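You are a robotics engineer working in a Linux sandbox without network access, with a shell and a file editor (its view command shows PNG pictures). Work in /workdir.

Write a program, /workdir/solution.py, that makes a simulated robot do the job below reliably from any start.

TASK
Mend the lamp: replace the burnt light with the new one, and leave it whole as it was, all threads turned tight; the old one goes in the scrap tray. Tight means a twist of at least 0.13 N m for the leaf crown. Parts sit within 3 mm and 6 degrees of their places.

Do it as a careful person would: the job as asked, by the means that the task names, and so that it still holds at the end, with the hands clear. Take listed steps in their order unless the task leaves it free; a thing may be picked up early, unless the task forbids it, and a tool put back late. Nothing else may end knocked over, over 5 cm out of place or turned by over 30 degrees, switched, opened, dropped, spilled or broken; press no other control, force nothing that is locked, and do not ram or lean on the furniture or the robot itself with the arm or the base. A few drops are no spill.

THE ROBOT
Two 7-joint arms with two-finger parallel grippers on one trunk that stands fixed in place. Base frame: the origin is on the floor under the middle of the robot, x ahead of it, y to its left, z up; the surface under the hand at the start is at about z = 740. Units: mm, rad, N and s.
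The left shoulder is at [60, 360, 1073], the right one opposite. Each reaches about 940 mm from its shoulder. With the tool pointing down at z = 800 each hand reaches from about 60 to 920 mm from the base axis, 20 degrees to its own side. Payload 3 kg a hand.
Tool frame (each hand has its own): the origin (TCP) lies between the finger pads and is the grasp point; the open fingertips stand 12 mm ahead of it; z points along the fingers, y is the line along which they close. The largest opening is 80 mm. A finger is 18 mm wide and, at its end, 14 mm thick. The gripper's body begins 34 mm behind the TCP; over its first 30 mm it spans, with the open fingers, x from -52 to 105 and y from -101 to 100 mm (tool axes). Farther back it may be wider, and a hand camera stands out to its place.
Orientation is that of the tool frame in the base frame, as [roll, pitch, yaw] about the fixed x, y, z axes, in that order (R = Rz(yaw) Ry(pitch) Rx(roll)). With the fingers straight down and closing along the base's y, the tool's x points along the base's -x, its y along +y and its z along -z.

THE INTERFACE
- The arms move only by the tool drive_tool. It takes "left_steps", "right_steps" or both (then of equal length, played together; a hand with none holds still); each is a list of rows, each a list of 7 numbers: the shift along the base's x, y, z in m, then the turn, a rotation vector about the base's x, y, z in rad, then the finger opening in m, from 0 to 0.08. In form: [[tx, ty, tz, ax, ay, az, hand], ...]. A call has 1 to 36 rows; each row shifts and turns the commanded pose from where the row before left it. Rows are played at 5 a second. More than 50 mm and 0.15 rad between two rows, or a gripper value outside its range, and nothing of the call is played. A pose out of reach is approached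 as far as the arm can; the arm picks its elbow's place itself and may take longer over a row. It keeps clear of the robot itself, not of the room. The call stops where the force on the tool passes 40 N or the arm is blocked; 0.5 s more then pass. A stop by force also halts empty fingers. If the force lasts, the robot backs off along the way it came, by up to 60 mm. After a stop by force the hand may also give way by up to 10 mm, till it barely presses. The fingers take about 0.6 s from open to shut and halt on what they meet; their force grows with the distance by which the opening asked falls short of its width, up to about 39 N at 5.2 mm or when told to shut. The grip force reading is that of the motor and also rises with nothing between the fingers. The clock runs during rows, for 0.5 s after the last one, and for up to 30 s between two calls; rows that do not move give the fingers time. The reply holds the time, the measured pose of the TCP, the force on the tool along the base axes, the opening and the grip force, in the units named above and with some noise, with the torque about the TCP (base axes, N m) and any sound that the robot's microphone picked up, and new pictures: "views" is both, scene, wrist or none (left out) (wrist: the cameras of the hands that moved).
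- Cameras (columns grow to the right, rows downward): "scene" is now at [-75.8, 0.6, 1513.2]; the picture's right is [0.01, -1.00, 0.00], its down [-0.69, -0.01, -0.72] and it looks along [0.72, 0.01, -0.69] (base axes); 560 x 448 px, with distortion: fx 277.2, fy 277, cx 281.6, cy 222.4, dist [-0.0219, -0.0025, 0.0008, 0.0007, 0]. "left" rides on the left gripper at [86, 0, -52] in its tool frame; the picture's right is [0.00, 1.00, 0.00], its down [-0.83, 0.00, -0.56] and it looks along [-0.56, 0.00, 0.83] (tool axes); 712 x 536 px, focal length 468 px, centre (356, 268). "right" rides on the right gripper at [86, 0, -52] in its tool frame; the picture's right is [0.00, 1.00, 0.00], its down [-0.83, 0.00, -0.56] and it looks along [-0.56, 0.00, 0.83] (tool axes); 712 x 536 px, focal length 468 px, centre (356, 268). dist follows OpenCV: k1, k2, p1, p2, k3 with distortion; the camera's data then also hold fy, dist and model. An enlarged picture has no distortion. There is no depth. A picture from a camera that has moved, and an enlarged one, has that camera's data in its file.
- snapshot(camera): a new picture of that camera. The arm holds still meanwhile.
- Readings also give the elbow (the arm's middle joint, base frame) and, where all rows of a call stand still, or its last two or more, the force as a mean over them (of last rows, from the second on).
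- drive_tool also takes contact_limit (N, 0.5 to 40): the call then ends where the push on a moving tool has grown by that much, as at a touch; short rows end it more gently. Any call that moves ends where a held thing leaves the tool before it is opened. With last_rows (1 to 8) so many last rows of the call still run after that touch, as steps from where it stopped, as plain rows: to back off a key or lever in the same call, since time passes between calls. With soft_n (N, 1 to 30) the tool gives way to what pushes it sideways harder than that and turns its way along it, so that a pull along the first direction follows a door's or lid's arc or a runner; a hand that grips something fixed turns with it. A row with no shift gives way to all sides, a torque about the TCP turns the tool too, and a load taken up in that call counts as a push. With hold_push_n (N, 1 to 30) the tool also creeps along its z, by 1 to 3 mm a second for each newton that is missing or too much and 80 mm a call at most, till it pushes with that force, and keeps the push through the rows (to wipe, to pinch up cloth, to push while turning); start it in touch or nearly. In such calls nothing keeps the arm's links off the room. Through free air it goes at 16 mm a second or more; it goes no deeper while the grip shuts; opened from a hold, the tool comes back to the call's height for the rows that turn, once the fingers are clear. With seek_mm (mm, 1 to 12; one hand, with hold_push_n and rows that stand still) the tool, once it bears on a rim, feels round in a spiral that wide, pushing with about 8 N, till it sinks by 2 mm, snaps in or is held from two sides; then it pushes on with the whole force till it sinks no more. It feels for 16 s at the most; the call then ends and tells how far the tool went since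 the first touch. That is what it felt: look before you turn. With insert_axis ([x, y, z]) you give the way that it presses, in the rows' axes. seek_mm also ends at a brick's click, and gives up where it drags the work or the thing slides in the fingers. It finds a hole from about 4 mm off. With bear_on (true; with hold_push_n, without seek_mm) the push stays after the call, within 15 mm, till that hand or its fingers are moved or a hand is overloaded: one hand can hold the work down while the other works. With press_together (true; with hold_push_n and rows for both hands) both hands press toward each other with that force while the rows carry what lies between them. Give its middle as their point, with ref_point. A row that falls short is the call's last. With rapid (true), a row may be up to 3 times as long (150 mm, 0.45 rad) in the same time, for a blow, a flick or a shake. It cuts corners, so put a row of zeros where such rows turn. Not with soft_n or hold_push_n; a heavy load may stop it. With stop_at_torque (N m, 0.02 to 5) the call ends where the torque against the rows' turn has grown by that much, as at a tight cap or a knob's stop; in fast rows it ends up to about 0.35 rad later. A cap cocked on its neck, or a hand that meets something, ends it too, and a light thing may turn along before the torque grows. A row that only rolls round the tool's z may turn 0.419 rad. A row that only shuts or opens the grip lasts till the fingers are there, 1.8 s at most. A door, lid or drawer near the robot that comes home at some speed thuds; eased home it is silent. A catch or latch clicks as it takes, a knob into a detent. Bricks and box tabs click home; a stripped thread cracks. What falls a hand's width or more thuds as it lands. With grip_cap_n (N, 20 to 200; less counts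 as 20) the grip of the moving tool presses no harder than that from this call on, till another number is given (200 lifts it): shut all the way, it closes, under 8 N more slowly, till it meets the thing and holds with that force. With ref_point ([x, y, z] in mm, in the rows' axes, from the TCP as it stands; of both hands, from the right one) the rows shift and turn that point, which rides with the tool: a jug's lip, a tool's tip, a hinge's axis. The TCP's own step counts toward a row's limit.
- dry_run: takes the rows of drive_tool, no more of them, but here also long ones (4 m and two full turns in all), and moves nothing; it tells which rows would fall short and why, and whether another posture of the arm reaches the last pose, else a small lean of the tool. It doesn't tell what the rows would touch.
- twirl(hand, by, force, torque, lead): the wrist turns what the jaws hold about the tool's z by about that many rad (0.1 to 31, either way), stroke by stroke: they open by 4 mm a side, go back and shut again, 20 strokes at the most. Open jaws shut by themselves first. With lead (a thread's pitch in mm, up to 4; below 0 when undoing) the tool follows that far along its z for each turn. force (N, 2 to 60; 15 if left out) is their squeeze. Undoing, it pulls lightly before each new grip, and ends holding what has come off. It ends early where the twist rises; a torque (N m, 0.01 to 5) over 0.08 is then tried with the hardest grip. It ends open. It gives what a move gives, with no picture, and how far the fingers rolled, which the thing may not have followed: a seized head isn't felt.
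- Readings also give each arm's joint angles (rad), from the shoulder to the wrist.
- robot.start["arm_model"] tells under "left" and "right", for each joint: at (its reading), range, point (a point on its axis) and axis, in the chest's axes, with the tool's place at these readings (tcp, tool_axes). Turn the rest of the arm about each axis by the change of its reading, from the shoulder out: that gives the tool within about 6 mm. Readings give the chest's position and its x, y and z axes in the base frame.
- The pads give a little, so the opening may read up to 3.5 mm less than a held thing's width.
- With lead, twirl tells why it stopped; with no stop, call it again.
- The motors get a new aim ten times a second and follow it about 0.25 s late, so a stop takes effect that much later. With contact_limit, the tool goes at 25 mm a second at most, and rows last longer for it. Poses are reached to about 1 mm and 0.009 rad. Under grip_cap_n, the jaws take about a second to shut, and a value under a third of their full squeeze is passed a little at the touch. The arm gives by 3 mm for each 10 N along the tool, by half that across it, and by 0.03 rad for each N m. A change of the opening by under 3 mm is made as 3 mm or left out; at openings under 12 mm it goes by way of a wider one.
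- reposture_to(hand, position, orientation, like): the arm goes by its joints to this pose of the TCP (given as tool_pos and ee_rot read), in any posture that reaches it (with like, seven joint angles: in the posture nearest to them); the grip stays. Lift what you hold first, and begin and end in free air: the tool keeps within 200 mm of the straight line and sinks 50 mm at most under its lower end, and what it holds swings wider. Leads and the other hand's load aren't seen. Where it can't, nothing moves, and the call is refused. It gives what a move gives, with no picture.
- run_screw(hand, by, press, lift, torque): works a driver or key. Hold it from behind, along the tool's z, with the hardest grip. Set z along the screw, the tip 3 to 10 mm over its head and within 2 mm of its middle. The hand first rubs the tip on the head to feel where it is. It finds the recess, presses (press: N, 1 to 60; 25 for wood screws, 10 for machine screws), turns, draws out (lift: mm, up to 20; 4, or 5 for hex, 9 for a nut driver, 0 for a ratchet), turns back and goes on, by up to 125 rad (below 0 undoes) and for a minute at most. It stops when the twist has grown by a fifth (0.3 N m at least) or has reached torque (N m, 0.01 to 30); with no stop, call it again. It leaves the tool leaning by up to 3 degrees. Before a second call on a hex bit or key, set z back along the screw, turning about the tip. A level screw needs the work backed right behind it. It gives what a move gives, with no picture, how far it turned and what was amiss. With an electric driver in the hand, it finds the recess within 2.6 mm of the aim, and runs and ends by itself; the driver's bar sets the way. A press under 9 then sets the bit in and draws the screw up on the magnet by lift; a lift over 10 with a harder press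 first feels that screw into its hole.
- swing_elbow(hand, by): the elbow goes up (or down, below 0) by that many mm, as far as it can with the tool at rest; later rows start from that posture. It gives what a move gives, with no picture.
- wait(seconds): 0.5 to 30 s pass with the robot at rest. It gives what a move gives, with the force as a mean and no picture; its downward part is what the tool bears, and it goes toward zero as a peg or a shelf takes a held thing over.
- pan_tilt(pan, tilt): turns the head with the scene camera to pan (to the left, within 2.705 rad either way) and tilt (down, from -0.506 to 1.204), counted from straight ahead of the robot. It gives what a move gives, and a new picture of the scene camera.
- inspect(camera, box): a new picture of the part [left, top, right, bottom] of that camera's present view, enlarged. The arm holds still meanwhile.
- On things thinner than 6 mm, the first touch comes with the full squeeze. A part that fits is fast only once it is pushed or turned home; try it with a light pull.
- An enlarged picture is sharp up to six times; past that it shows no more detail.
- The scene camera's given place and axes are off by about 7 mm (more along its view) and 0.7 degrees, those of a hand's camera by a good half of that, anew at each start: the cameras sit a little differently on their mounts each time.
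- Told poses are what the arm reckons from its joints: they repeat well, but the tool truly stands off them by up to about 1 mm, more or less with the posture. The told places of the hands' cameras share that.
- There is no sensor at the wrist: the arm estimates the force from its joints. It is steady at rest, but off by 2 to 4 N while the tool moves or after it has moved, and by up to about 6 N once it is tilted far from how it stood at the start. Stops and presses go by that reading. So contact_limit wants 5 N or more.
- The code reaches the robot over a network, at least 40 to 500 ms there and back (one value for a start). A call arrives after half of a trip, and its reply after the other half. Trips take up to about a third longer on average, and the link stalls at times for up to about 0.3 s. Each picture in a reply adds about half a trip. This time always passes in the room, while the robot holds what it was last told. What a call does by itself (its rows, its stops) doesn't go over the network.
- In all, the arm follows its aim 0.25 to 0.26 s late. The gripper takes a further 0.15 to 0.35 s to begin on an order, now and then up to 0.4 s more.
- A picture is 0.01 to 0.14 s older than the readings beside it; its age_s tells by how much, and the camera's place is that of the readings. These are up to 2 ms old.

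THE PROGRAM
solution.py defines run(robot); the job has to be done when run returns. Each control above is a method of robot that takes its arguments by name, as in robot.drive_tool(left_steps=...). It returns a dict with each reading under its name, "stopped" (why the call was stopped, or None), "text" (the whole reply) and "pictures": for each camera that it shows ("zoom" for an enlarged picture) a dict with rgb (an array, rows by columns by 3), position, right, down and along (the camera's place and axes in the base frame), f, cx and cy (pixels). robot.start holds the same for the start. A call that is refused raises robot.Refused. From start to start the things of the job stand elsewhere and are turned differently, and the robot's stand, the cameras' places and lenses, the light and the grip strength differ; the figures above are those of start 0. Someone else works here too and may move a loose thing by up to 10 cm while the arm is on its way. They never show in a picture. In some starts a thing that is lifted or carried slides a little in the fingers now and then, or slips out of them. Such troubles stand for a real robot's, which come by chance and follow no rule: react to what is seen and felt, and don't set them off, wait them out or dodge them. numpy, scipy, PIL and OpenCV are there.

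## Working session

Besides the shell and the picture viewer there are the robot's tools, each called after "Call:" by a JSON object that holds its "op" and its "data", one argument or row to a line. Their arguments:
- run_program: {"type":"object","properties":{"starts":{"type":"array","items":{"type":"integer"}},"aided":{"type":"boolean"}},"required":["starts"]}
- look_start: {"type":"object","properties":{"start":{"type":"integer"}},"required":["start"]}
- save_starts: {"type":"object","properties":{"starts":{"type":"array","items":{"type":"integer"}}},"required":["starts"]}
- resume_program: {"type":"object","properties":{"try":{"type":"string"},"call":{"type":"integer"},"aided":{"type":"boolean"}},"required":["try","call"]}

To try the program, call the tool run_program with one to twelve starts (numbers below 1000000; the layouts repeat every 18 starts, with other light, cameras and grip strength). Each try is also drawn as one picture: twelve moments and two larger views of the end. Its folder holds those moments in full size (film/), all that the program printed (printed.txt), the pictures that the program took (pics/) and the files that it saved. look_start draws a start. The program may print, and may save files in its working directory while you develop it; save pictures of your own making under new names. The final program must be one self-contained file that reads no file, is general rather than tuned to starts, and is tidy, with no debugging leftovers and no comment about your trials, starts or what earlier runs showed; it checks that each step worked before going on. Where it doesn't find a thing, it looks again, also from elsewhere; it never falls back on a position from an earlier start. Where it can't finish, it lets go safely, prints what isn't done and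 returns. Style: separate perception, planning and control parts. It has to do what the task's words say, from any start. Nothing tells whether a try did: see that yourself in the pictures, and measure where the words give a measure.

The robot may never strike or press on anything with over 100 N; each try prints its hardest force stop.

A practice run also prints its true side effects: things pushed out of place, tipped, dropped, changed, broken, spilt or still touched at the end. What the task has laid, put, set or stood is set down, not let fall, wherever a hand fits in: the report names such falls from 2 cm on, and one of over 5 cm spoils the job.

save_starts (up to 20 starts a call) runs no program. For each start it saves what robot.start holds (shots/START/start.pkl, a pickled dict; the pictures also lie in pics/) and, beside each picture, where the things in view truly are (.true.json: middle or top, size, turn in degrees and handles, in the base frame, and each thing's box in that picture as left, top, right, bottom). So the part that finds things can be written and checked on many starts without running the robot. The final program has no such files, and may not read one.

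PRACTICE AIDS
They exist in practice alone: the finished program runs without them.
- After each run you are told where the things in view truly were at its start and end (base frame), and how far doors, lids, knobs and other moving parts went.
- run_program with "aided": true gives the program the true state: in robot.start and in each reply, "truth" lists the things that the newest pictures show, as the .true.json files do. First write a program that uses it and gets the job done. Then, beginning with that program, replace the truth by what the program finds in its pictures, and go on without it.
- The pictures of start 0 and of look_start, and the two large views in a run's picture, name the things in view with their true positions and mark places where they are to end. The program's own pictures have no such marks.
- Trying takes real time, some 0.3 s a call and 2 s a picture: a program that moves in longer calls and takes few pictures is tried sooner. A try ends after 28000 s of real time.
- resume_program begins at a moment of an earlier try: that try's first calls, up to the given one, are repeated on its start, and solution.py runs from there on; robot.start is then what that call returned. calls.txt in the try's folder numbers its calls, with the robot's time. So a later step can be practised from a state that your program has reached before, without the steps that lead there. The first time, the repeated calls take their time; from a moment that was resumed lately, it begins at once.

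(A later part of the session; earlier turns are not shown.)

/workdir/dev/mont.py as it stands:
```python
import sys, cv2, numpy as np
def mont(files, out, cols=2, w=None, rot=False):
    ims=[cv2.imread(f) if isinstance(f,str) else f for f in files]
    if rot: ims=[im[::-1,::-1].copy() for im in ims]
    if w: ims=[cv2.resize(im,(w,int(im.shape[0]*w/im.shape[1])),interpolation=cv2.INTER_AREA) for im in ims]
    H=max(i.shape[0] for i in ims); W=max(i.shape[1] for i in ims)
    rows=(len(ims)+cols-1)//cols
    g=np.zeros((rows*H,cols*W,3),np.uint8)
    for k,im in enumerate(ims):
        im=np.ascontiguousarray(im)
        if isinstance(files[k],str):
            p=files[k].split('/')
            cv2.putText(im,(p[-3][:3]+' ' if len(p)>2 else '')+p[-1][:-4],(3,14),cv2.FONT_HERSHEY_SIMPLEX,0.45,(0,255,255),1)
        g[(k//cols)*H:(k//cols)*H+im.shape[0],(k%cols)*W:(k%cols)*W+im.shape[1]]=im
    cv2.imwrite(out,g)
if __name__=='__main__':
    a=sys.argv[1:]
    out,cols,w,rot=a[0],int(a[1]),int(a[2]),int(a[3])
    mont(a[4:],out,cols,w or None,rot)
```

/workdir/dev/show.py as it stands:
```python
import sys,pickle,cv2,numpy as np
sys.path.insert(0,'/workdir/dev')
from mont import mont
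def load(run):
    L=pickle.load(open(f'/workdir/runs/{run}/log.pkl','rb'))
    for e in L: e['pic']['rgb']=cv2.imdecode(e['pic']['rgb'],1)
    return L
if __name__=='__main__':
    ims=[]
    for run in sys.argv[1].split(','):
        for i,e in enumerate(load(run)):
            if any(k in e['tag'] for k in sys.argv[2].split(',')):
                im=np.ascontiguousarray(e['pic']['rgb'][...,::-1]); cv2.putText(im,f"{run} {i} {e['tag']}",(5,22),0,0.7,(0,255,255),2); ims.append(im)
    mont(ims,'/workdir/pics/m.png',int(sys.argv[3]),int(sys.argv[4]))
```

```bash
cd /workdir && cat src/p0_head.py src/p1_things.py src/p2_view.py
```

```text
"""Mend the pineapple lamp: take it apart, swap the ring light, rebuild it and tighten the crown.

The file has four parts: what is known of the things, perception (pictures to poses), planning
(poses to hand postures and paths) and control (the robot calls and the job itself).
Lengths are in mm, angles in rad, forces in N, all in the base frame unless said otherwise.
"""
import copy
import itertools
from dataclasses import dataclass, field
from functools import cached_property, lru_cache

import cv2
import numpy as np
from scipy.optimize import least_squares
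from scipy.spatial.transform import Rotation

UP = np.array([0.0, 0.0, 1.0])
TABLE_Z = 740.0
FOOT_TOP = 768.0
ROD_TOP = 859.0


def unit(vectors):
    return vectors / np.maximum(np.linalg.norm(vectors, axis=-1, keepdims=True), 1e-9)


def turn_by(vector):
    return Rotation.from_rotvec(vector).as_matrix()


def heading(angle):
    return np.stack([np.cos(angle), np.sin(angle), np.zeros_like(angle)], -1)


def wrapped(angle):
    return (angle + np.pi) % (2 * np.pi) - np.pi


def swing(start, end):
    """The least turn that takes one direction to another, as a rotation vector."""
    cross = np.cross(start, end)
    return unit(cross) * np.arctan2(np.linalg.norm(cross), start @ end)


@dataclass(frozen=True, eq=False)
class Pose:
    """A frame in the room. A thing's frame lies in the middle of its underside, with z toward its top."""
    place: np.ndarray
    turn: np.ndarray = field(default_factory=lambda: np.eye(3))

    @property
    def axis(self):
        return self.turn[:, 2]

    @property
    def tilt(self):
        return np.arccos(np.clip(self.axis[2], -1, 1))

    def at(self, height):
        return self.place + height * self.axis

    def outward(self, points):
        return points @ self.turn.T + self.place

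    def inward(self, points):
        return (points - self.place) @ self.turn

    def __matmul__(self, inner):
        return Pose(self.outward(inner.place), self.turn @ inner.turn)

    def inverse(self):
        return Pose(self.inward(np.zeros(3)), self.turn.T)

    def shifted(self, shift):
        return Pose(self.place + shift, self.turn)

    def turned(self, vector, pivot):
        turn = turn_by(vector)
        return Pose(pivot + turn @ (self.place - pivot), turn @ self.turn)


def standing(xy, z, yaw=0.0):
    return Pose(np.array([xy[0], xy[1], z], float), turn_by(yaw * UP))


# ======================================================================================
# The things
# ======================================================================================

@dataclass(frozen=True, eq=False)
class Round:
    """A turned shape. Its corners are (height, radius) pairs."""
    name: str
    outline: tuple      # corners of the outer wall, from the bottom up
    bore: tuple         # corners of the inner wall
    rims: tuple         # the circles that show as edges in a picture
    smooth: tuple       # the (low, high) stretch of the outer wall whose sides show as clean edges
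    tint: tuple = ()    # its colours, as ranges of red / green, blue / green and green
    seat: float = FOOT_TOP      # the height of its underside in the whole lamp

    @property
    def height(self):
        return self.outline[-1][0]

    @property
    def radius(self):
        return max(radius for _, radius in self.outline)

    def radius_at(self, height):
        return np.interp(height, *zip(*self.outline))

    @cached_property
    def skin(self):
        """Points all over its outer wall."""
        heights = np.linspace(0, self.height, int(self.height / 9) + 2)
        ring = heading(np.linspace(0, 2 * np.pi, int(self.radius) + 2, endpoint=False))
        return (self.radius_at(heights)[:, None, None] * ring + heights[:, None, None] * UP).reshape(-1, 3)

    def hides(self, points, eye, slack=0.2):
        """Which points its material hides from an eye (all in its own frame)."""
        toward, span = unit(eye - points), np.hypot(self.height / 2, self.radius)
        nearest = ((self.height / 2 * UP - points) * toward).sum(-1)
        sight = points + np.maximum(nearest + np.arange(-span, span, 0.8)[:, None], 0.4)[..., None] * toward
        radius, height = np.hypot(sight[..., 0], sight[..., 1]), sight[..., 2]
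        return ((height > slack) & (height < self.height - slack) & (radius < self.radius_at(height) - slack)
                & (radius > np.interp(height, *zip(*self.bore)) + slack)).any(0)

    def edges(self, eye, rough):
        """Points on the edges that an eye sees, and the edges' directions (all in its own frame)."""
        points, directions = [], []
        for height, radius in self.rims:
            angles = np.linspace(0, 2 * np.pi, int(18 + 2.5 * radius), endpoint=False)
            points.append(radius * heading(angles) + height * UP)
            directions.append(heading(angles + np.pi / 2))
        low, high = (0, self.height) if rough else self.smooth
        for side in (-1, 1):
            heights = np.arange(low + 1.0, high, 1.6)
            radii = self.radius_at(heights)
            slopes = self.radius_at(heights + 0.5) - self.radius_at(heights - 0.5)
            cosines = (radii + slopes * (eye[2] - heights)) / max(np.hypot(*eye[:2]), 1e-6)
            outward = heading(np.arctan2(eye[1], eye[0]) + side * np.arccos(np.clip(cosines, -1, 1)))
            grazed = np.abs(cosines) < 0.9
            points.append((radii[:, None] * outward + heights[:, None] * UP)[grazed])
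            directions.append((slopes[:, None] * outward + UP)[grazed])
        points, directions = np.concatenate(points), np.concatenate(directions)
        apparent = np.linalg.norm(np.cross(unit(directions), unit(eye - points)), axis=1)
        seen = np.diff(np.floor(np.cumsum(apparent)), prepend=0) > 0      # evenly spaced as the eye sees them
        seen[seen] = ~self.hides(points[seen], eye)
        return points[seen], directions[seen]


@dataclass(frozen=True, eq=False)
class Block:
    """A box, known in pictures by the outline of its top."""
    name: str
    half: tuple
    height: float
    corner: float
    tint: tuple

    @cached_property
    def skin(self):
        """Its corners."""
        return np.array(list(itertools.product((-1, 1), (-1, 1), (0, 1)))) * (*self.half, self.height)

    def covers(self, points, margin=0.0):
        """Which points (in its own frame) lie over or under it."""
        return (np.abs(points[..., :2]) <= np.add(self.half, margin)).all(-1)

    def edges(self, eye=None, rough=False):
        points, directions = [], []
        for along, side in itertools.product((0, 1), (-1, 1)):
            direction, outward = np.eye(3)[along], side * np.eye(3)[1 - along]
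            steps = np.linspace(-1, 1, 24)[:, None] * (self.half[along] - self.corner)
            points.append(steps * direction + self.half[1 - along] * outward + self.height * UP)
            directions.append(np.tile(direction, (24, 1)))
        return np.concatenate(points), np.concatenate(directions)


MAT_TINT = ((0.66, 0.97), (1.1, 1.5), (20, 220))
WHITE = ((0.83, 1.08), (0.89, 1.12), (85, 400))
LIGHT = dict(outline=((0, 14), (14, 14), (15, 13)), bore=((0, 3.6), (15, 3.6)),
             rims=((14, 14), (15, 13), (15, 3.6), (0, 14), (0, 3.7)), smooth=(0, 14))
NEW_LIGHT = Round("new light", **LIGHT, tint=WHITE)
BURNT_LIGHT = Round("burnt light", **LIGHT, tint=((1.12, 1.65), (0.35, 0.88), (25, 170)))
DIFFUSER = Round("frosted diffuser", outline=((0, 17.3), (58.5, 17.3), (61, 15.5)),
                 bore=((0, 15), (58, 15), (58.1, 3.7), (61, 3.7)),
                 rims=((58.5, 17.3), (61, 15.5), (61, 3.7), (0, 17.3), (0, 15)), smooth=(0, 58),
                 tint=WHITE)
SHADE = Round("citrine shade", outline=((0, 21.8), (12, 25.5), (24, 27), (36, 27.5), (48, 26.8), (60, 25), (72, 20.8)),
              bore=((0, 18.4), (72, 18.4)), rims=((72, 20.8), (72, 18.4), (0, 21.8), (0, 18.4)), smooth=(0, 0),
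              tint=((0.98, 2.0), (0.0, 0.66), (18, 400)))
COLLAR = Round("brass collar", outline=((0, 16), (2, 17.5), (4.9, 17.5), (5, 21.3), (13, 21.3), (14, 20.6)),
               bore=((0, 3.6), (14, 3.6)), rims=((14, 20.6), (14, 3.6), (5, 21.3), (0, 16)), smooth=(5, 13),
               tint=((0.85, 1.7), (0.15, 1.06), (20, 400)), seat=835.0)
CROWN = Round("leaf crown", outline=((0, 13), (14, 13), (14.1, 10.5), (32, 11.5), (45, 2)),
              bore=((0, 3), (12, 3), (12.1, -1), (45, -1)), rims=((0, 13), (14, 13), (0, 3.5)), smooth=(0, 14),
              tint=((0.0, 0.68), (0.0, 0.92), (14, 200)), seat=849.0)
ROD = Round("rod", outline=((0, 3), (90, 3), (91, 2.3)), bore=((0, -1), (91, -1)), rims=((91, 2.3),), smooth=(20, 75))
FOOT = Block("lamp foot", half=(50, 50), height=26.0, corner=5, tint=((0.85, 1.12), (0.6, 1.06), (90, 400)))
TRAY = Block("scrap tray", half=(55, 45), height=22.0, corner=12, tint=((1.6, 6.0), (0.75, 1.35), (10, 160)))
CLEAT = Block("cleat", half=(7, 43), height=14.0, corner=0, tint=())
CLEAT_PLACES = [standing(58 * heading(way), 0, way) for way in np.arange(4) * np.pi / 2]      # in the foot's frame
TRAY_FLOOR = 744.0
LED_RING = 8.8
THREAD_PITCH = 1.0
THREAD_LENGTH = 4.0


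# ======================================================================================
# Perception
# ======================================================================================

FINGERS_ROW = 380       # the hand's own fingers show below this row of its camera's picture


def sample(image, pixels):
    """The image's values at a table of pixels."""
    if not pixels.size:
        return np.zeros(pixels.shape[:2] + image.shape[2:])
    return cv2.remap(image, np.nan_to_num(pixels).astype(np.float32), None, cv2.INTER_LINEAR,
                     borderMode=cv2.BORDER_REPLICATE)


class View:
    """A picture with its camera: where points of the room fall in it, and the other way round."""

    def __init__(self, picture, mount=np.zeros(6), balance=np.ones(3)):
        self.rgb, self.balance = picture["rgb"], balance
        told = np.array([picture["right"], picture["down"], picture["along"]], float)
        self.position = np.asarray(picture["position"], float) + mount[:3] @ told
        self.axes = Rotation.from_rotvec(mount[3:]).as_matrix() @ told
        self.focal = np.array([picture["f"], picture.get("fy", picture["f"])], float)
        self.centre = np.array([picture["cx"], picture["cy"]], float) - 0.5
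        self.radial = np.asarray(picture.get("dist", (0, 0)), float)[:2]
        self.size = np.array(self.rgb.shape[1::-1])
        self.known = {}         # round things, with their poses, that may hide others
        self.rough = False      # whether it shows no more than a silhouette

    def depth(self, points):
        return (points - self.position) @ self.axes[2]

    def project(self, points):
        local = (points - self.position) @ self.axes.T
        flat = local[..., :2] / np.maximum(local[..., 2:], 1.0)
        if self.radial.any():
            square = np.minimum((flat ** 2).sum(-1, keepdims=True), 3.0)
            flat = flat * (1 + self.radial[0] * square + self.radial[1] * square ** 2)
        return flat * self.focal + self.centre

    def rays(self, pixels):
        flat = bent = (np.asarray(pixels, float) - self.centre) / self.focal
        for _ in range(4 * bool(self.radial.any())):
            square = (flat ** 2).sum(-1, keepdims=True)
            flat = bent / (1 + self.radial[0] * square + self.radial[1] * square ** 2)
        return np.concatenate([flat, np.ones_like(flat[..., :1])], -1) @ self.axes

    def on_level(self, pixels, z):
        rays = self.rays(pixels)
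        return self.position + rays * ((z - self.position[2]) / np.minimum(rays[..., 2], -1e-3))[..., None]

    def inside(self, pixels, margin=0):
        return ((pixels >= margin) & (pixels <= self.size - 1 - margin)).all(-1)

    def colours(self, pixels):
        """The white-balanced colours at the pixels."""
        return sample(self.rgb, pixels) * self.balance.astype(np.float32)

    def shows(self, points, tint):
        """Which points of a table of points are seen in that tint."""
        pixels = self.project(points)
        return self.inside(pixels) & has_tint(self.colours(pixels), tint)

    def with_picture(self, rgb, rough=False):
        view = copy.copy(self)
        view.rgb, view.size, view.rough = rgb, np.array(rgb.shape[1::-1]), rough
        view.__dict__.pop("grain", None)
        return view

    def silhouette(self, shape, others=()):
        """The same view, showing only a soft mask of what has the shape's tint and is none of the others."""
        mask = has_tint(cv2.blur(self.rgb, (3, 3)) * self.balance, shape.tint).astype(np.float32)
        for other, pose in others:
            mask[self.patch(other, pose)] = 0
        mask = cv2.morphologyEx(mask, cv2.MORPH_OPEN, np.ones((3, 3)))
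        return self.with_picture(np.dstack([cv2.GaussianBlur(100 * mask, (0, 0), 2.0)] * 3), rough=True)

    def overlook(self, shape, pose):
        """Count the outline of a known thing as no edge."""
        outline = cv2.morphologyEx(self.patch(shape, pose).astype(np.uint8), cv2.MORPH_GRADIENT, np.ones((9, 9)))
        self.grain[outline > 0] = 0

    def patch(self, shape, pose):
        """The mask of the pixels that a thing covers."""
        points, mask = pose.outward(shape.skin), np.zeros(self.rgb.shape[:2], np.uint8)
        if self.depth(points).min() > 20:
            cv2.fillConvexPoly(mask, cv2.convexHull(self.project(points).round().astype(np.int32)), 1)
        return mask > 0

    @cached_property
    def grain(self):
        """For each pixel, the way that an edge runs there (as a doubled angle), from 0 to 1 long."""
        smooth = cv2.GaussianBlur(self.rgb.astype(np.float32), (0, 0), 1.0)
        across, down = (cv2.Sobel(smooth, cv2.CV_32F, k, 1 - k, scale=0.125) for k in (1, 0))
        sums = np.dstack([(across ** 2 - down ** 2).sum(2), 2 * (across * down).sum(2), (across ** 2 + down ** 2).sum(2)])
        sums = cv2.GaussianBlur(sums, (0, 0), 0.8)
        return sums[..., :2] / (sums[..., 2:] + 25.0)


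def level_grid(low, high, step, z):
    xs, ys = (np.arange(a, b, step) for a, b in zip(low, high))
    return np.stack([*np.meshgrid(xs, ys, indexing="ij"), np.full((len(xs), len(ys)), z)], -1)


def has_tint(colours, tint):
    red, green, blue = np.moveaxis(colours + 4.0, -1, 0)
    return np.all([(low <= value) & (value <= high) for value, (low, high) in zip((red / green, blue / green, green), tint)], 0)


def white_balance(pictures):
    """The gains that give the mat, which fills most of the table, its usual colour."""
    grid, colours = level_grid((450, -250), (850, 450), 8, TABLE_Z), []
    for view in map(View, pictures):
        pixels = view.project(grid)
        colours.append(view.colours(pixels)[view.inside(pixels)])
    return np.array([80, 98, 120]) / np.median(np.concatenate(colours), 0)


def mat_texture(view, grid):
    """The mat's mottling laid flat on the grid, and where it is seen."""
    pixels = view.project(grid)
    colours = cv2.GaussianBlur(view.colours(pixels), (0, 0), 1.0)
    seen = (view.inside(pixels, 3) & has_tint(colours, MAT_TINT)).astype(np.uint8)
    seen = cv2.erode(cv2.morphologyEx(seen, cv2.MORPH_CLOSE, np.ones((5, 5))), np.ones((9, 9)))
    light = np.log(colours.sum(-1) + 10)
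    return light - cv2.GaussianBlur(light, (0, 0), 4.0), seen


def match_mat(views, half=18, reach=15):
    """Pixel pairs that show the same spot of the mat: (first view, second view, pixels, pixels)."""
    middles = np.array([view.on_level(view.centre, TABLE_Z)[:2] for view in views])
    low = middles.min(0) - 260
    grid = level_grid(low, middles.max(0) + 260, 1.0, TABLE_Z)
    maps = [mat_texture(view, grid) for view in views]
    whole = [cv2.erode(seen, np.ones((2 * half + 1,) * 2)) for _, seen in maps]
    wide, pairs = half + reach, []
    for a, b in itertools.combinations(range(len(views)), 2):
        spots = []
        for i, j in np.argwhere((whole[a] & whole[b])[wide:-wide:28, wide:-wide:28]) * 28 + wide:
            fit = cv2.matchTemplate(maps[b][0][i - wide:i + wide + 1, j - wide:j + wide + 1],
                                    maps[a][0][i - half:i + half + 1, j - half:j + half + 1], cv2.TM_CCOEFF_NORMED)
            u, v = np.unravel_index(fit.argmax(), fit.shape)
            if fit[u, v] > 0.6 and 0 < min(u, v) and max(u, v) < 2 * reach:
                spots.append([i, j, i + u - reach + peak_offset(*fit[u - 1:u + 2, v]),
                              j + v - reach + peak_offset(*fit[u, v - 1:v + 2])])
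        if len(spots) >= 4:
            spots = np.array(spots).reshape(-1, 2, 2) + low
            spots = np.concatenate([spots, np.full((len(spots), 2, 1), TABLE_Z)], -1)
            pairs.append((a, b, views[a].project(spots[:, 0]), views[b].project(spots[:, 1])))
    return pairs


def peak_offset(before, at, after):
    """Where a parabola through three even samples peaks, counted from the middle one."""
    return np.clip(0.5 * (after - before) / np.maximum(2 * at - before - after, 1e-9), -0.5, 0.5)


def calibrate_mount(pictures, balance):
    """How a hand camera truly sits on its mount (shift and turn), or None if the pictures don't tell.

    The same spots of the flat mat must come out at the same place from every posture of the hand.
    """
    pairs = match_mat([View(picture, balance=balance) for picture in pictures])
    if len({index for pair in pairs for index in pair[:2]}) < 4:
        return None

    def misses(unknown):
        views = [View(picture, unknown[:6]) for picture in pictures]

        def spot(view, pixels):
            near = view.on_level(pixels, TABLE_Z)[:, :2] - views[1].position[:2]
            return view.on_level(pixels, TABLE_Z + unknown[6] + near @ unknown[7:])[:, :2]

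        gaps = [(spot(views[a], first) - spot(views[b], second)).ravel() for a, b, first, second in pairs]
        return np.concatenate(gaps + [unknown * [0.05, 0.05, 0.05, 30, 30, 30, 1.0, 300, 300]])

    fit = least_squares(misses, np.zeros(9), loss="soft_l1", f_scale=0.4, x_scale=[1] * 3 + [0.003] * 3 + [1] + [0.003] * 2)
    return fit.x[:6] if np.median(np.abs(fit.fun)) < 0.6 else None
```

```bash
cd /workdir && cat src/p3_fit.py src/p4_find.py
```

```text
@dataclass
class Fit:
    pose: Pose
    support: float      # grows with the length of edge that the pictures bear out
    agreement: float    # the share of its edges that they bear out


def edges_in(view, shape, pose):
    """A shape's edge points in the room, with their pixels and the edge normals there."""
    points, directions = shape.edges(pose.inward(view.position), view.rough)
    points, directions = pose.outward(points), directions @ pose.turn.T
    for other, where in view.known.items():
        if other is not shape and np.hypot(*(where.place - pose.place)[:2]) < 120:
            seen = ~other.hides(where.inward(points), where.inward(view.position))
            points, directions = points[seen], directions[seen]
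    pixels = view.project(points)
    return points, pixels, unit(view.project(points + 0.1 * directions) - pixels)[:, ::-1] * [1, -1]


def edge_match(shape, pose, views, shifts=np.zeros((1, 3))):
    """How the pictures' edges follow the shape's, for each shift: the support and the agreement of a Fit."""
    total, count = 0.0, 0
    for view in views:
        points, _, normals = edges_in(view, shape, pose)
        pixels = view.project(points + shifts[:, None])
        wanted = np.stack([normals[:, 0] ** 2 - normals[:, 1] ** 2, 2 * normals[:, 0] * normals[:, 1]], -1)
        seen = view.inside(pixels)
        total, count = total + ((sample(view.grain, pixels) * wanted).sum(2) * seen).sum(1), count + seen.sum(1)
    return total - 0.2 * count, total / np.maximum(count, 25)


def nearest_edges(view, pixels, normals, reach):
    """For each pixel, how far along its normal the picture has an edge, and how clear that is (0 to 1)."""
    steps = np.arange(-reach - 1.5, reach + 1.6, 0.5)
    line = pixels[:, None] + steps[:, None] * normals[:, None]
    along = (normals[:, ::-1] * [1, -1])[:, None]
    colours = sum(view.colours(line + k * along) for k in (-1.5, -0.5, 0.5, 1.5)) / 4
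    slope = np.linalg.norm(colours[:, 4:] + colours[:, 3:-1] - colours[:, 1:-3] - colours[:, :-4], axis=-1) / 3
    before, at, after, steps = slope[:, :-2], slope[:, 1:-1], slope[:, 2:], steps[3:-3]
    clear = (at >= before) * (at >= after) * at ** 2 / (at ** 2 + 36.0)
    best = np.arange(len(at)), (clear * at ** 0.3 * np.exp(-(steps / reach) ** 2)).argmax(1)
    return steps[best[1]] + peak_offset(before[best], at[best], after[best]), clear[best] * view.inside(pixels, 4)


def leeway(shifts, turns=(0, 0, 0), axes=np.eye(3)):
    """How far a fit may move a pose along and about three axes: a row of shift and turn for each."""
    return np.kron(np.eye(2), axes.T) * np.concatenate([shifts, turns])[:, None]


def refine(shape, pose, views, play):
    """The pose near the given one at which the shape's edges lie on those in the pictures."""
    moved = np.zeros(len(play))
    for reach in (6, 4, 3, 2, 2):
        pivot, slopes, misses, weights = pose.at(shape.height / 2), [], [], []
        for view in views:
            points, pixels, normals = edges_in(view, shape, pose)
            miss, clear = nearest_edges(view, pixels, normals, reach)
            motion = play[:, None, :3] + np.cross(play[:, None, 3:], points - pivot)
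            slopes.append(((view.project(points + 0.01 * motion) - pixels) * normals).sum(-1).T / 0.01)
            misses.append(miss)
            weights.append(clear)
        slopes, misses, weights = map(np.concatenate, (slopes, misses, weights))
        step = np.zeros(len(play))
        for scale in (reach, reach / 2, reach / 4, reach / 4):
            trust = weights / (1 + ((misses - slopes @ step) / scale) ** 2)
            step = np.linalg.solve(slopes.T * trust @ slopes + np.eye(len(play)), slopes.T * trust @ misses - moved)
        moved += step
        pose = pose.turned(step @ play[:, 3:], pivot).shifted(step @ play[:, :3])
    return pose


def disc(reach, step, first=np.eye(3)[0], second=np.eye(3)[1]):
    """Shifts that cover a disc in the plane of two directions."""
    ticks = step * np.arange(-(reach // step), reach // step + 1)
    grid = np.stack(np.meshgrid(ticks, ticks), -1).reshape(-1, 2)
    return grid[np.hypot(*grid.T) <= reach] @ np.array([first, second])


def best_fit(shape, guesses, shifts, views, play, tries=2):
    """The best fit that starts from one of the guesses, moved by one of the shifts."""
    scores = np.array([edge_match(shape, guess, views, shifts)[0] for guess in guesses])
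    fits = []
    for _ in range(tries):
        guess, shift = np.unravel_index(scores.argmax(), scores.shape)
        scores[guess, np.linalg.norm(shifts - shifts[shift], axis=1) < 4] = -np.inf
        pose = refine(shape, guesses[guess].shifted(shifts[shift]), views, play)
        fits.append(Fit(pose, *np.ravel(edge_match(shape, pose, views))))
    return max(fits, key=lambda fit: fit.support)


def looks_right(part, fit, views):
    """Whether the edges and the colours in the pictures bear a fitted part out."""
    for view in views:
        patch = view.patch(part, fit.pose)
        if patch.sum() < 100 or has_tint(view.rgb[patch] * view.balance, part.tint).mean() < 0.35:
            return False
    return fit.agreement > (0.27 if part in (SHADE, CROWN) else 0.36)


def confirm(part, pose, views, reach=10, rise=1.0):
    """The part's pose if it still rests about where and as it was thought to, else None."""
    wobble = 0.004 if np.sin(pose.tilt) < 0.05 else 0.1
    fit = best_fit(part, [pose], disc(reach, 0.8), views, leeway((5, 5, rise), [wobble] * 3))
    return fit.pose if looks_right(part, fit, views) else None


def pose_in_hand(part, pose, tool, view):
    """The pose of a held part, which may have slid and turned between the pads, or None if it isn't there."""
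    play = leeway((3, 1, 3), (0.01, 0.05, 0.01), tool.turn)
    views = [view, view.silhouette(part)] if part is SHADE else [view]
    kept = best_fit(part, [pose], disc(1.5, 0.75, *view.axes[:2]), views, play / 3, tries=1)
    turned = [pose.turned(angle * tool.turn[:, 1], tool.place) for angle in np.linspace(-0.42, 0.42, 13)]
    slid = best_fit(part, turned, disc(14, 1.0, tool.turn[:, 0], tool.axis), views, play, tries=4)
    fit = slid if slid.support > 1.06 * kept.support else kept
    return fit.pose if looks_right(part, fit, [view]) else None


def upside_down(part, pose):
    return pose.turned(np.pi * pose.turn[:, 0], pose.at(part.height / 2))


def diodes_on_top(pose, views):
    """The pose of the new light, turned over if need be, so that the face with the eight diodes is its top."""
    sides = [(face, view) for face in (pose, upside_down(NEW_LIGHT, pose)) for view in views]
    face, view = max(sides, key=lambda side: side[0].axis @ unit(side[1].position - side[0].place))
    angles = np.linspace(0, 2 * np.pi, 64, endpoint=False)
    blue = view.colours(view.project(face.outward(LED_RING * heading(angles[None]) + NEW_LIGHT.height * UP)))[0, :, 2]
    return face if abs(blue @ np.exp(8j * angles)) > 0.035 * blue.sum() else upside_down(NEW_LIGHT, face)


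def peaks(grid, strength, least, apart, most):
    """The grid's points at which the strength peaks, the strongest first."""
    strength = strength.copy()
    for _ in range(most):
        if strength.max() < least:
            return
        spot = grid[np.unravel_index(strength.argmax(), strength.shape)]
        strength[np.linalg.norm((grid - spot)[..., :2], axis=-1) < apart] = 0
        yield spot


def find_part(part, views, floor, others, grounds):
    """The pose of a part that stands or lies in any way on the floor (a 4 mm grid of points), or None.

    Others and grounds list known things with their poses: those that it isn't on, and those that it may be on.
    """
    views = [view.with_picture(view.rgb[:FINGERS_ROW]) for view in views]
    masks = [view.silhouette(part, others) for view in views]
    for view, (shape, pose) in itertools.product(views + masks, [*others, *grounds]):
        view.overlook(shape, pose)
    middles = floor + min(part.height / 2, part.radius) * UP
    tinted = np.min([np.where(mask.inside(mask.project(middles)), sample(mask.rgb, mask.project(middles))[..., 0], 0)
                     for mask in masks], 0)
    fits = []
    for spot in peaks(floor, cv2.GaussianBlur(tinted, (0, 0), part.radius / 7) * np.isfinite(floor[..., 2]), 33, 28, 8):
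        step = np.clip(min(view.depth(spot) for view in views) / 150, 1.3, 2.5)
        upright = Pose(spot)
        lying = [Pose(spot + part.radius * UP - part.height / 2 * heading(way), turn_by(np.pi / 2 * heading(way + np.pi / 2)))
                 for way in np.linspace(0, 2 * np.pi, 32, endpoint=False)]
        for guesses, play in (([upright], leeway((5, 5, 1))), ([upside_down(part, upright)], leeway((5, 5, 1))),
                              ([upright, upside_down(part, upright)] + lying, leeway((5, 5, 2), (0.1, 0.1, 0.2)))):
            fit = best_fit(part, guesses, disc(18, step), views + masks, play, tries=min(len(guesses), 4))
            fit.support *= 1.0 if len(guesses) == 1 else 0.93
            fits.append(fit)
    fits = [fit for fit in fits if fit.agreement > 0.4 and looks_right(part, fit, views)]
    if not fits:
        return None
    pose = max(fits, key=lambda fit: fit.support).pose
    return diodes_on_top(pose, views) if part is NEW_LIGHT else pose


def spot_lamp(view):
    """Roughly where the whole lamp stands, or None: green over amber over a pale foot, with mat around it."""
    grid = level_grid((350, -500), (1000, 700), 4, 0.0)
    signs = [(CROWN.tint, [(0, 0, z) for z in (856, 866, 876)]),
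             (SHADE.tint, [(0, y, z) for y in (-14, 14) for z in (785, 805, 825)]),
             (FOOT.tint, [(x, y, FOOT_TOP) for x in (-35, 0, 35) for y in (-40, 40)]),
             (MAT_TINT, [100 * heading(way) + TABLE_Z * UP for way in np.linspace(1.5, 4.8, 8)])]
    strength = np.prod([np.mean([view.shows(grid + point, tint) for point in points], 0) for tint, points in signs], 0)
    return next(peaks(grid + TABLE_Z * UP, cv2.GaussianBlur(strength, (0, 0), 1.0), 0.15, 1, 1), None)


def fit_block(block, guesses, reach, views):
    """The pose of the foot or the tray, within reach of one of the guesses, or None."""
    fit = best_fit(block, guesses, disc(reach, 1.5), views, leeway((5, 5, 0.05), (0, 0, 0.05)), tries=3)
    inner = fit.pose.outward(block.edges()[0] * [0.85, 0.85, 1])[None]
    tinted = max(view.shows(inner, block.tint).mean() for view in views)
    return fit.pose if fit.agreement > 0.42 and tinted > 0.3 else None


def find_foot(spot, views):
    return fit_block(FOOT, [standing(spot, TABLE_Z, yaw) for yaw in np.linspace(-0.75, 0.8, 24)], 35, views)


def find_tray(views):
    grid = level_grid((350, -600), (1000, 700), 5, TABLE_Z + TRAY.height / 2)
    red = np.max([view.shows(grid, TRAY.tint) for view in views], 0).astype(float)
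    for spot in peaks(grid, cv2.GaussianBlur(red, (0, 0), 6), 0.4, 90, 3):
        pose = fit_block(TRAY, [standing(spot, TABLE_Z, yaw) for yaw in np.linspace(0, np.pi, 40, endpoint=False)], 24, views)
        if pose is not None:
            return pose
    return None


def bare_mat(views, grid):
    """Where on the grid any of the views shows the bare mat."""
    seen = [cv2.medianBlur(view.shows(grid, MAT_TINT).astype(np.uint8), 3) for view in views]
    return np.any(seen, 0)
```

```bash
cd /workdir && cat src/p5_plan.py; cat dev/lib.py; cat dev/t_plan.py
```

```text
# ======================================================================================
# Planning
#
# A posture is (x, y, z, azimuth, lean). The fingers close along a level line and point down, leaning
# toward the azimuth; the hand's camera is on that side too.
# ======================================================================================

@dataclass(frozen=True)
class Hold:
    """How a part is best held, and where it meets a close fit on its way down the rod."""
    tips: float         # height of the fingertips over its underside
    lean: float
    leans: tuple        # the range of leans at which it can be put on the lamp
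    mouth: float        # height of its underside where the close fit begins


HOLDS = {CROWN: Hold(5.0, 0.0, (-0.04, 0.04), ROD_TOP), COLLAR: Hold(5.8, 0.1, (-0.15, 0.45), ROD_TOP),
         SHADE: Hold(46.0, 0.1, (-0.15, 0.45), 829.0), DIFFUSER: Hold(44.5, 0.6, (0.35, 0.9), 801.0),
         BURNT_LIGHT: Hold(2.2, 0.7, (0.62, 0.88), ROD_TOP), NEW_LIGHT: Hold(2.6, 0.7, (0.62, 0.88), ROD_TOP)}
LOOKING_DOWN = 0.62     # the lean at which the camera looks straight down
CAMERA_PLACE = np.array([86.0, 0.0, -52.0])


def posture_at(place, azimuth, lean):
    return np.array([*place, azimuth, lean], float)


def moved(posture, shift):
    return posture + [*shift, 0, 0]


def at_height(posture, z):
    return moved(posture, (z - posture[2]) * UP)


def tool_pose(posture):
    return Pose(posture[:3], turn_by(posture[3] * UP) @ turn_by([0, -posture[4], 0]) * [1, -1, -1])


def tip_depth(lean):
    """How far the fingertips reach under the TCP."""
    return 12 * np.cos(lean) + 9 * abs(np.sin(lean))


@lru_cache
def hand_boxes(gap):
    """The hand, with a little to spare around its body, as rounded boxes: middles, half sizes, roundings."""
    boxes = [(0, 0, -67, 22, 103, 35, 8), (-41, 0, -63, 13, 18, 20, 3), (93, 0, -64, 20, 18, 19, 12),
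             (52, 0, -84, 30, 10, 14, 8), (0, 0, -180, 50, 50, 80, 30)]
    for side in (-1, 1):
        boxes += [(0, side * (gap / 2 + 7), 3, 9, 7, 9, 1), (0, side * (gap / 2 + 17), -20, 10, 9, 14, 6)]
    boxes = np.array(boxes, float)
    return boxes[:, :3], boxes[:, 3:6] - boxes[:, 6:], boxes[:, 6]


def hand_depth(lean):
    """How far the whole hand reaches under the TCP."""
    middles, halves, roundings = hand_boxes(0)
    down = np.array([-np.sin(lean), 0, np.cos(lean)])
    return (middles @ down + halves @ abs(down) + roundings).max()


def hand_distance(points, gap):
    """How far points (in the tool's frame) are from the hand."""
    middles, halves, roundings = hand_boxes(gap)
    beyond = abs(points[:, None] - middles) - halves
    return (np.linalg.norm(np.maximum(beyond, 0), axis=2) + np.minimum(beyond.max(2), 0) - roundings).min(1)


@lru_cache
def hand_skin(gap):
    """Points all over the hand, in the tool's frame."""
    points = np.mgrid[-60:121:12, -108:109:12, -264:13:12].reshape(3, -1).T
    return points[abs(hand_distance(points, gap) + 3) < 6]


class Reach:
    """What postures an arm can take."""

    def __init__(self, side):
        self.sign = 1 if side == "left" else -1
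        self.shoulder = np.array([60.0, 360.0 * self.sign, 1073.0])
        self.home = posture_at((400, 500 * self.sign, 1090), 1.2 * self.sign, 0)

    def radial(self, place):
        return np.arctan2(*(place[:2] - self.shoulder[:2])[::-1])

    def distance(self, places):
        return np.linalg.norm(places[..., :2] - self.shoulder[:2], axis=-1)

    def wrist(self, tool):
        """Where the forearm ends, and how far the hand is rolled against it."""
        arm = (tool.at(-207) - self.shoulder) @ tool.turn
        return tool.outward(-88 * unit(arm * [1, 1, 0]) - 207 * UP), self.sign * np.arctan2(arm[1], arm[0])

    def unwound(self, posture):
        """The same pose, with the azimuth that lies within the wrist's range."""
        middle = self.radial(posture) + 2.35 * self.sign
        return posture_at(posture[:3], middle + wrapped(posture[3] - middle), posture[4])

    def allows(self, posture, spare=0.0):
        wrist, roll = self.wrist(tool_pose(posture))
        turned = self.sign * (posture[3] - self.radial(posture))
        return (300 < np.linalg.norm(wrist - self.shoulder) < 719.4 - spare
                and -0.42 < turned + wrapped(roll - turned) < 5.1)

    def clearance(self, posture, gap, cloud):
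        """The room that the hand and the wrist leave to the table and to a cloud of points."""
        tool = tool_pose(posture)
        wrist, near = self.wrist(tool)[0], tool.inward(cloud)
        near = near[((near - [30, 0, -110]) ** 2).sum(1) < 210 ** 2]
        return min(hand_distance(near, gap).min(initial=50), tool.place[2] - hand_depth(posture[4]) - TABLE_Z,
                   np.linalg.norm(cloud - wrist, axis=1).min() - 68, wrist[2] - 68 - TABLE_Z)


class World:
    """Where everything was last seen."""

    def __init__(self):
        self.foot = self.tray = None
        self.parts = {}
        self.grid = level_grid((250, -700), (1200, 900), 8, TABLE_Z)
        self.room = np.zeros(self.grid.shape[:2])       # distance to the mat's edge or to a strange thing
        self.strangers = np.array([[2000.0, 0, TABLE_Z]])

    @property
    def rod(self):
        return standing(self.foot.place, FOOT_TOP)

    def on_rod(self, pose):
        return np.hypot(*(pose.place - self.foot.place)[:2]) < 13 and pose.tilt < 0.5

    def in_tray(self, part, pose):
        middle = self.tray.inward(pose.at(part.height / 2))
        return TRAY.covers(middle, -8) and middle[2] < TRAY.height

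    def cleats(self):
        return [(CLEAT, self.foot @ place) for place in CLEAT_PLACES]

    def map_table(self, bare):
        """Take all that is neither bare mat nor a known thing for something tall."""
        for block, pose, margin in ((FOOT, self.foot, 45), (TRAY, self.tray, 30)):
            bare = bare | block.covers(pose.inward(self.grid), margin)
        bare = cv2.morphologyEx(bare.astype(np.uint8), cv2.MORPH_OPEN, np.ones((3, 3)))
        regions = cv2.connectedComponents(bare, connectivity=4)[1]
        mat = (regions == regions[FOOT.covers(self.foot.inward(self.grid))][0]).astype(np.uint8)
        mat = cv2.morphologyEx(mat, cv2.MORPH_CLOSE, np.ones((7, 7)))
        table = cv2.erode(cv2.fillConvexPoly(np.zeros_like(mat), cv2.convexHull(cv2.findNonZero(mat)), 1), np.ones((3, 3)))
        behind = self.grid[..., 0] > self.foot.place[0]
        border = (cv2.dilate(mat, np.ones((3, 3))) > mat) & ((table > 0) | behind & (abs(self.grid[..., 1] - self.foot.place[1]) < 250))
        self.room = 8 * cv2.distanceTransform(mat, cv2.DIST_L2, 5)
        self.strangers = (self.grid[border][::2] + np.arange(0, 280, 25)[:, None, None] * UP).reshape(-1, 3)

    def cloud(self):
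        """Points on everything that a hand has to keep clear of."""
        points = [self.strangers] + [pose.outward(part.skin * [scale, scale, 1])
                                     for part, pose in self.parts.items() for scale in (0.5, 1)]
        if self.foot is not None:
            top = level_grid((-50, -50), (51, 51), 10, FOOT_TOP - TABLE_Z).reshape(-1, 3)
            points += [self.foot.outward(top), self.rod.outward(ROD.skin)]
            points += [pose.outward(cleat.edges()[0][::2]) for cleat, pose in self.cleats()]
        if self.tray is not None:
            points += [self.tray.outward(TRAY.edges()[0] * scale) for scale in ([1, 1, 1], [0.9, 0.88, 1], [0.88, 0.86, 0.5])]
        return np.concatenate(points)

    def floor(self, middle, reach):
        """A 4 mm grid of the places around a point where a part could rest; the others have no height."""
        floor = level_grid(middle[:2] - reach, middle[:2] + reach, 4, TABLE_Z)
        cells = np.clip(np.round((floor - self.grid[0, 0])[..., :2] / 8), 0, np.array(self.room.shape) - 1).astype(int)
        on_mat = cv2.dilate(self.room, np.ones((3, 3)))[cells[..., 0], cells[..., 1]] > 0
        grounds = [FOOT.covers(self.foot.inward(floor)), TRAY.covers(self.tray.inward(floor)), on_mat]
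        floor[..., 2] = np.select(grounds, [FOOT_TOP, TRAY_FLOOR, TABLE_Z], np.nan)
        return floor


def path_through(postures, step=35.0):
    """Postures along straight stretches, no farther apart than a row may go."""
    path = []
    for start, end in itertools.pairwise(postures):
        rows = int(np.ceil(max(np.linalg.norm((end - start)[:3]) / step, np.hypot(*(end - start)[3:]) / 0.13) - 0.02))
        path += list(np.linspace(start, end, rows + 1)[1:])
    return path or [postures[-1]]


def routes(reach, start, goal, gap, cloud, load):
    """Free paths between two postures, the lowest and most direct first. Load is (part, pose in hand) or None."""
    def room(posture):
        free = reach.clearance(posture, gap, cloud)
        if load is not None:
            part, points = load[0], (tool_pose(posture) @ load[1]).inward(cloud)
            free = min(free, np.maximum(np.hypot(*points.T[:2]) - part.radius,
                                        abs(points[:, 2] - part.height / 2) - part.height / 2).min())
        return free

    def drawn_in(posture):
        """The hand upright, and near enough to the shoulder to spin freely."""
        place = tool_pose(posture).at(-100) * [1, 1, 0] + posture[2] * UP
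        spare = np.clip(reach.distance(place), 460, 660) - reach.distance(place)
        return posture_at(place + spare * heading(reach.radial(place)), posture[3], 0)

    least = min(15, room(start) - 2, max(room(goal) - 2, 0))
    lowest = max(start[2], goal[2])
    for z in sorted({max(lowest, z) for z in (0, 850, 900, 950, 1010)}):
        high = [at_height(start, z), at_height(goal, z)]
        detours = [[], [drawn_in(posture) for posture in high]]
        for detour in detours[bool(abs(goal[3] - start[3]) > 1.6 and max(abs(start[4]), abs(goal[4])) > 0.3):]:
            path = path_through([start, high[0], *detour, high[1], goal])
            if all(reach.allows(posture, -4) for posture in path[2:]) and all(room(posture) > least for posture in path):
                yield path


def opening_for(part):
    return min(80, round(2 * part.radius) + 18)


def upright_lean(in_hand):
    """The lean at which a held part is upright."""
    return np.arctan2(in_hand.axis[0], -in_hand.axis[2])


def rests(part, in_hand):
    """The ways to set a held part on the table, the most upright first: (penalty, lean)."""
    for quarters, short in itertools.product((0, 1, -1, 2), (0, 0.1, 0.2, 0.3)):
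        lean = wrapped(upright_lean(in_hand) + quarters * np.pi / 2)
        lean -= short * np.sign(lean)
        if -0.85 < lean < 1.05 and short < (0.25 if quarters else 0.35):
            pose = tool_pose(posture_at((0, 0, 0), 0, lean)) @ in_hand
            if -pose.outward(part.skin)[:, 2].min() > hand_depth(lean) + 1:
                yield 6 * abs(quarters) + 8 * short, lean


def grips(reach, part, pose, cloud):
    """Free postures to take a part by, with their costs, the best first. A fallen part is taken so as to right it."""
    hold, radial, options = HOLDS[part], reach.radial(pose.place), []
    level = np.sin(pose.tilt) < 0.15
    lying_way = np.arctan2(pose.axis[1], pose.axis[0])
    leans = np.arange(0, 0.9, 0.1) if pose.tilt < 0.15 else np.arange(-0.8, 1.05, 0.1)
    for way, lean, higher, aside in itertools.product([radial] if level else [lying_way, lying_way + np.pi],
                                                      leans, (0, 2, 4), (0, 3, -3, 6)):
        turn = tool_pose(posture_at((0, 0, 0), way, lean)).turn
        end = pose if pose.axis @ turn[:, 2] < 0 else upside_down(part, pose)
        slant = np.arctan2(end.axis @ turn[:, 0], -end.axis @ turn[:, 2])
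        tips = hold.tips if end is pose else {COLLAR: 2.2, CROWN: 30}.get(part, hold.tips)
        back = np.copysign(aside + 4.5 * abs(np.sin(slant)), slant) * unit(np.cross(turn[:, 1], end.axis))
        place = end.at(tips + higher + tip_depth(slant)) + back
        penalty, _ = next(rests(part, Pose(place, turn).inverse() @ pose), (30, 0))
        cost = penalty + 0.4 * higher + 0.3 * abs(aside) + 2 * abs(slant - hold.lean) / (1 + 3 * (pose.tilt > 0.15))
        for spin in np.arange(-12, 12) * np.pi / 12 if level else [0]:
            posture = reach.unwound(posture_at(Pose(place).turned(spin * UP, pose.place).place, way + spin, lean))
            if abs(slant) < 1.2:
                options.append((cost + 0.3 * abs(posture[3] - radial), posture))
    for cost, posture in sorted(options, key=lambda option: option[0]):
        if reach.allows(posture) and all(reach.clearance(moved(posture, rise * UP), opening_for(part), cloud) > 1
                                         for rise in (0, 15, 35)):
            yield cost, posture


def carrying(in_hand, azimuth, lean, point, place):
    """The posture that brings a point of a held part (in its own frame) to a place."""
    return posture_at(place - (tool_pose(posture_at((0, 0, 0), azimuth, lean)) @ in_hand).outward(point), azimuth, lean)


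def placements(reach, part, in_hand, spots, azimuth, cloud):
    """Free postures that set a held part down on one of the spots, as upright as can be and near that azimuth."""
    for (_, lean), spin, spot in itertools.product(rests(part, in_hand), (0, 0.3, -0.3, 0.7, 1.4, -1.4, np.pi), spots):
        posture = carrying(in_hand, azimuth + spin + np.pi * (lean < -0.2), lean, part.height / 2 * UP, spot)
        sunk = spot[2] - (tool_pose(posture) @ in_hand).outward(part.skin)[:, 2].min()
        posture = reach.unwound(moved(posture, sunk * UP))
        if reach.allows(posture, 8) and reach.clearance(posture, opening_for(part), cloud) > 1:
            yield posture


def parking_spots(world, part, reaches, near, reserved):
    """Roomy spots on the bare mat, in easy reach of those arms and out of the way of the reserved postures."""
    spots = world.grid[::3, ::3][world.room[::3, ::3] > 60]
    rooms = [world.room[::3, ::3][world.room[::3, ::3] > 60] - 50, np.linalg.norm(spots - world.foot.place, axis=1) - 100,
             np.linalg.norm(spots - world.tray.place, axis=1) - 70]
    rooms += [np.linalg.norm((spots - pose.at(other.height / 2))[:, :2], axis=1) - 45 for other, pose in world.parts.items()]
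    rooms += [205 - abs(reach.distance(spots) - 560) for reach in reaches]
    costs = np.linalg.norm((spots - near)[:, :2], axis=1) - 12 * np.minimum(np.min(rooms, 0), 65)
    free = (spot for spot in spots[costs.argsort()]
            if all(reach.clearance(posture, 80, spot + part.skin) > 20 for reach, posture in reserved))
    return list(itertools.islice(free, 12))


def tray_spots(tray):
    shifts = disc(20, 10)
    return [tray.outward(shift) + (TRAY_FLOOR - TABLE_Z) * UP for shift in sorted(shifts, key=np.linalg.norm) if abs(shift[1]) < 15]


def pull_postures(puller, holder, world):
    """Pairs of postures: one hand around the burnt light, one fingertip of the other on the foot beside it."""
    rod, cloud, options = world.rod, world.cloud(), []
    for turn, lean, apart, side in itertools.product(np.arange(-2.2, 0.1, 0.1), (0.72, 0.8), np.arange(2.3, 3.5, 0.15), (-1, 1)):
        way = puller.radial(rod.place) + turn * puller.sign
        pull = puller.unwound(posture_at(rod.at(HOLDS[BURNT_LIGHT].tips + tip_depth(lean)) - 3 * heading(way), way, lean))
        way += apart * puller.sign
        press = rod.at(tip_depth(0.8)) - 33 * heading(way) + side * 47 * heading(way + np.pi / 2)
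        press = holder.unwound(posture_at(press, way, 0.8))
        strain = turn ** 2 + wrapped(way - holder.radial(press)) ** 2
        options.append((strain + 3 * abs(heading(way) @ world.foot.turn).max() + 3 * lean, pull, press))
    for _, pull, press in sorted(options, key=lambda option: option[0]):
        if (puller.allows(pull, 8) and holder.allows(press, 8) and puller.clearance(pull, opening_for(BURNT_LIGHT), cloud) > 1
                and holder.clearance(moved(press, 5 * UP), 80, cloud) > 3
                and hand_distance(tool_pose(pull).inward(tool_pose(press).outward(hand_skin(80))), 28).min() > 10):
            yield pull, press


def lookout(reach, place, height, aside=0.0):
    """The posture from which the camera, at that height over a place, has it well in view."""
    azimuth = reach.radial(place)
    camera = place + height * (UP - 0.2 * heading(azimuth) + aside * heading(azimuth + np.pi / 2))
    return carrying(Pose(np.zeros(3)), azimuth + 0.2 * aside, LOOKING_DOWN, CAMERA_PLACE, camera)


def calibration_postures(reach, place):
    """Postures, well above everything, that show the mat around a place from many sides."""
    azimuth = reach.radial(place)
    middle = standing(place - 110 * heading(azimuth), 1000).place
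    return ([posture_at(middle, azimuth + reach.sign * turn, 0) for turn in (np.pi, np.pi / 2, 0)]
            + [posture_at(middle + aside * heading(azimuth + reach.sign * np.pi / 2) - 20 * UP, azimuth + 0.1 * reach.sign, LOOKING_DOWN)
               for aside in (110, -110)])
import sys,glob,time,pickle,os
os.environ['OMP_NUM_THREADS']=os.environ['OPENBLAS_NUM_THREADS']='1'
sys.path.insert(0,'/workdir/dev'); os.chdir('/workdir')
from show import load
from mont import mont
for _f in sorted(glob.glob('src/p*.py')): exec(compile(open(_f).read(),_f,'exec'))
np.set_printoptions(suppress=True,precision=2,linewidth=200)
MOUNTS=pickle.load(open('dev/mounts.pkl','rb'))
BY={s.name:s for s in (NEW_LIGHT,BURNT_LIGHT,DIFFUSER,SHADE,COLLAR,CROWN,FOOT,TRAY)}
def truth(e,name):
    for t in e['truth'] or []:
        if t['name']==name and 'centre' in t: return t
def frames(pat):
    for f in sorted(glob.glob(f'runs/{pat}/log.pkl')):
        run=f.split('/')[1]; L=load(run)
        if run not in MOUNTS:
            MOUNTS[run]=calibrate_mount([e['pic'] for e in L if e['side']=='left' and e['tag'] in('start','cal')],np.ones(3)); pickle.dump(MOUNTS,open('dev/mounts.pkl','wb'))
        bal=white_balance([e['pic'] for e in L if e['side']=='left' and e['tag'] in('start','cal')])
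        for i,e in enumerate(L):
            if e['side']=='left':
                e['run'],e['i']=run,i; e['view']=View(e['pic'],MOUNTS[run] if MOUNTS[run] is not None else np.zeros(6),bal); yield e
def crop(view,items,text='',size=320,half=None):
    pts=[edges_in(view,s,p)[1] for s,p in items]; a=np.concatenate(pts); c=(a.min(0)+a.max(0))/2; h=half or max(40,np.ptp(a,axis=0).max()*0.6)
    k=size/2/h; im=cv2.warpAffine(np.ascontiguousarray(view.rgb[...,::-1]),np.array([[k,0,size/2-k*c[0]],[0,k,size/2-k*c[1]]]),(size,size),flags=cv2.INTER_CUBIC)
    for q in (a-c)*k+size/2: cv2.circle(im,tuple(int(v) for v in np.round(q*16)),14,(255,0,255),-1,cv2.LINE_AA,4)
    cv2.putText(im,text,(3,13),0,0.42,(0,255,255),1,cv2.LINE_AA); return im
from lib import *
import json,collections
G=collections.defaultdict(list); D=[]
for e in frames('009*'):
    if e['tag'] in('cal','start'): G[e['run']].append(e)
    D.append(Pose(e['p'],e['R']).inward(np.array(e['pic']['position'])))
print('cam in tool',np.mean(D,0),np.std(D,0),np.abs(D-np.mean(D,0)).max(0),e['pic']['down'])
L,R=Reach('left'),Reach('right'); ims=[]
pl=np.array([637.2,162,785,3.883,.72]); pr=np.array([643.15,103.7,782,.7416,.8])
print('tested pair',[hand_distance(tool_pose(pl+[0,0,dz,0,0]).inward(tool_pose(pr).outward(hand_skin(80))),28).min() for dz in (0,20)])
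for run,es in G.items():
    S=pickle.load(open(f'shots/{run[9:]}/start.pkl','rb')); pic=S['pictures']['scene']; vs=[e['view'] for e in es]
    W=World(); W.foot=standing(truth(es[-1],'marble lamp foot')['centre'],740); W.tray=find_tray(vs[-1:])
    bare=bare_mat(vs+[View(pic,balance=white_balance([pic]))],W.grid); W.map_table(bare)
    W.parts={BURNT_LIGHT:W.rod,NEW_LIGHT:standing(truth(es[-1],'new light')['centre'],740)}; t0=time.time()
    pair=next(pull_postures(L,R,W),None); t1=time.time()-t0
    for p in (CROWN,COLLAR,SHADE,DIFFUSER): W.parts[p]=standing(W.rod.place,p.seat)
    out=[]
    for p in (CROWN,COLLAR,SHADE,DIFFUSER):
        c,g=next(grips(L,p,W.parts[p],W.cloud())); ih=tool_pose(g).inverse()@W.parts.pop(p)
        q=next(placements(L,p,ih,parking_spots(W,p,[L],W.rod.place,zip((L,R),pair) and list(zip((L,R),pair))),g[3],W.cloud())); W.parts[p]=tool_pose(q)@ih; out.append((g[2].round(1),g[4].round(2)))
    gn=next(grips(L,NEW_LIGHT,W.parts[NEW_LIGHT],W.cloud()),None)
    rt=next(routes(L,moved(q,60*UP),at_height(pair[0],885),46,W.cloud(),None),None)
    print(run,W.foot.place[:2],pair[0][3:],pair[1][3:],np.ravel(out),gn and (round(gn[0],1),gn[1][3:]),rt and len(rt),len(W.cloud()),round(t1,1),round(time.time()-t0,1))
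    im=np.dstack([bare*120,(W.room>0)*90,bare*0]).astype(np.uint8); im=cv2.resize(im,None,fx=2,fy=2,interpolation=0)
    for P,col in ((W.cloud(),(0,0,255)),(tool_pose(pair[0]).outward(hand_skin(28)),(0,255,255)),(tool_pose(pair[1]).outward(hand_skin(80)),(255,255,255))):
        ij=np.clip(((P-W.grid[0,0])[:,:2]/4).astype(int),0,np.array(im.shape[:2])-1); im[ij[:,0],ij[:,1]]=col
    ims.append(im[::-1,::-1])
mont(ims,'pics/m.png',4)
```

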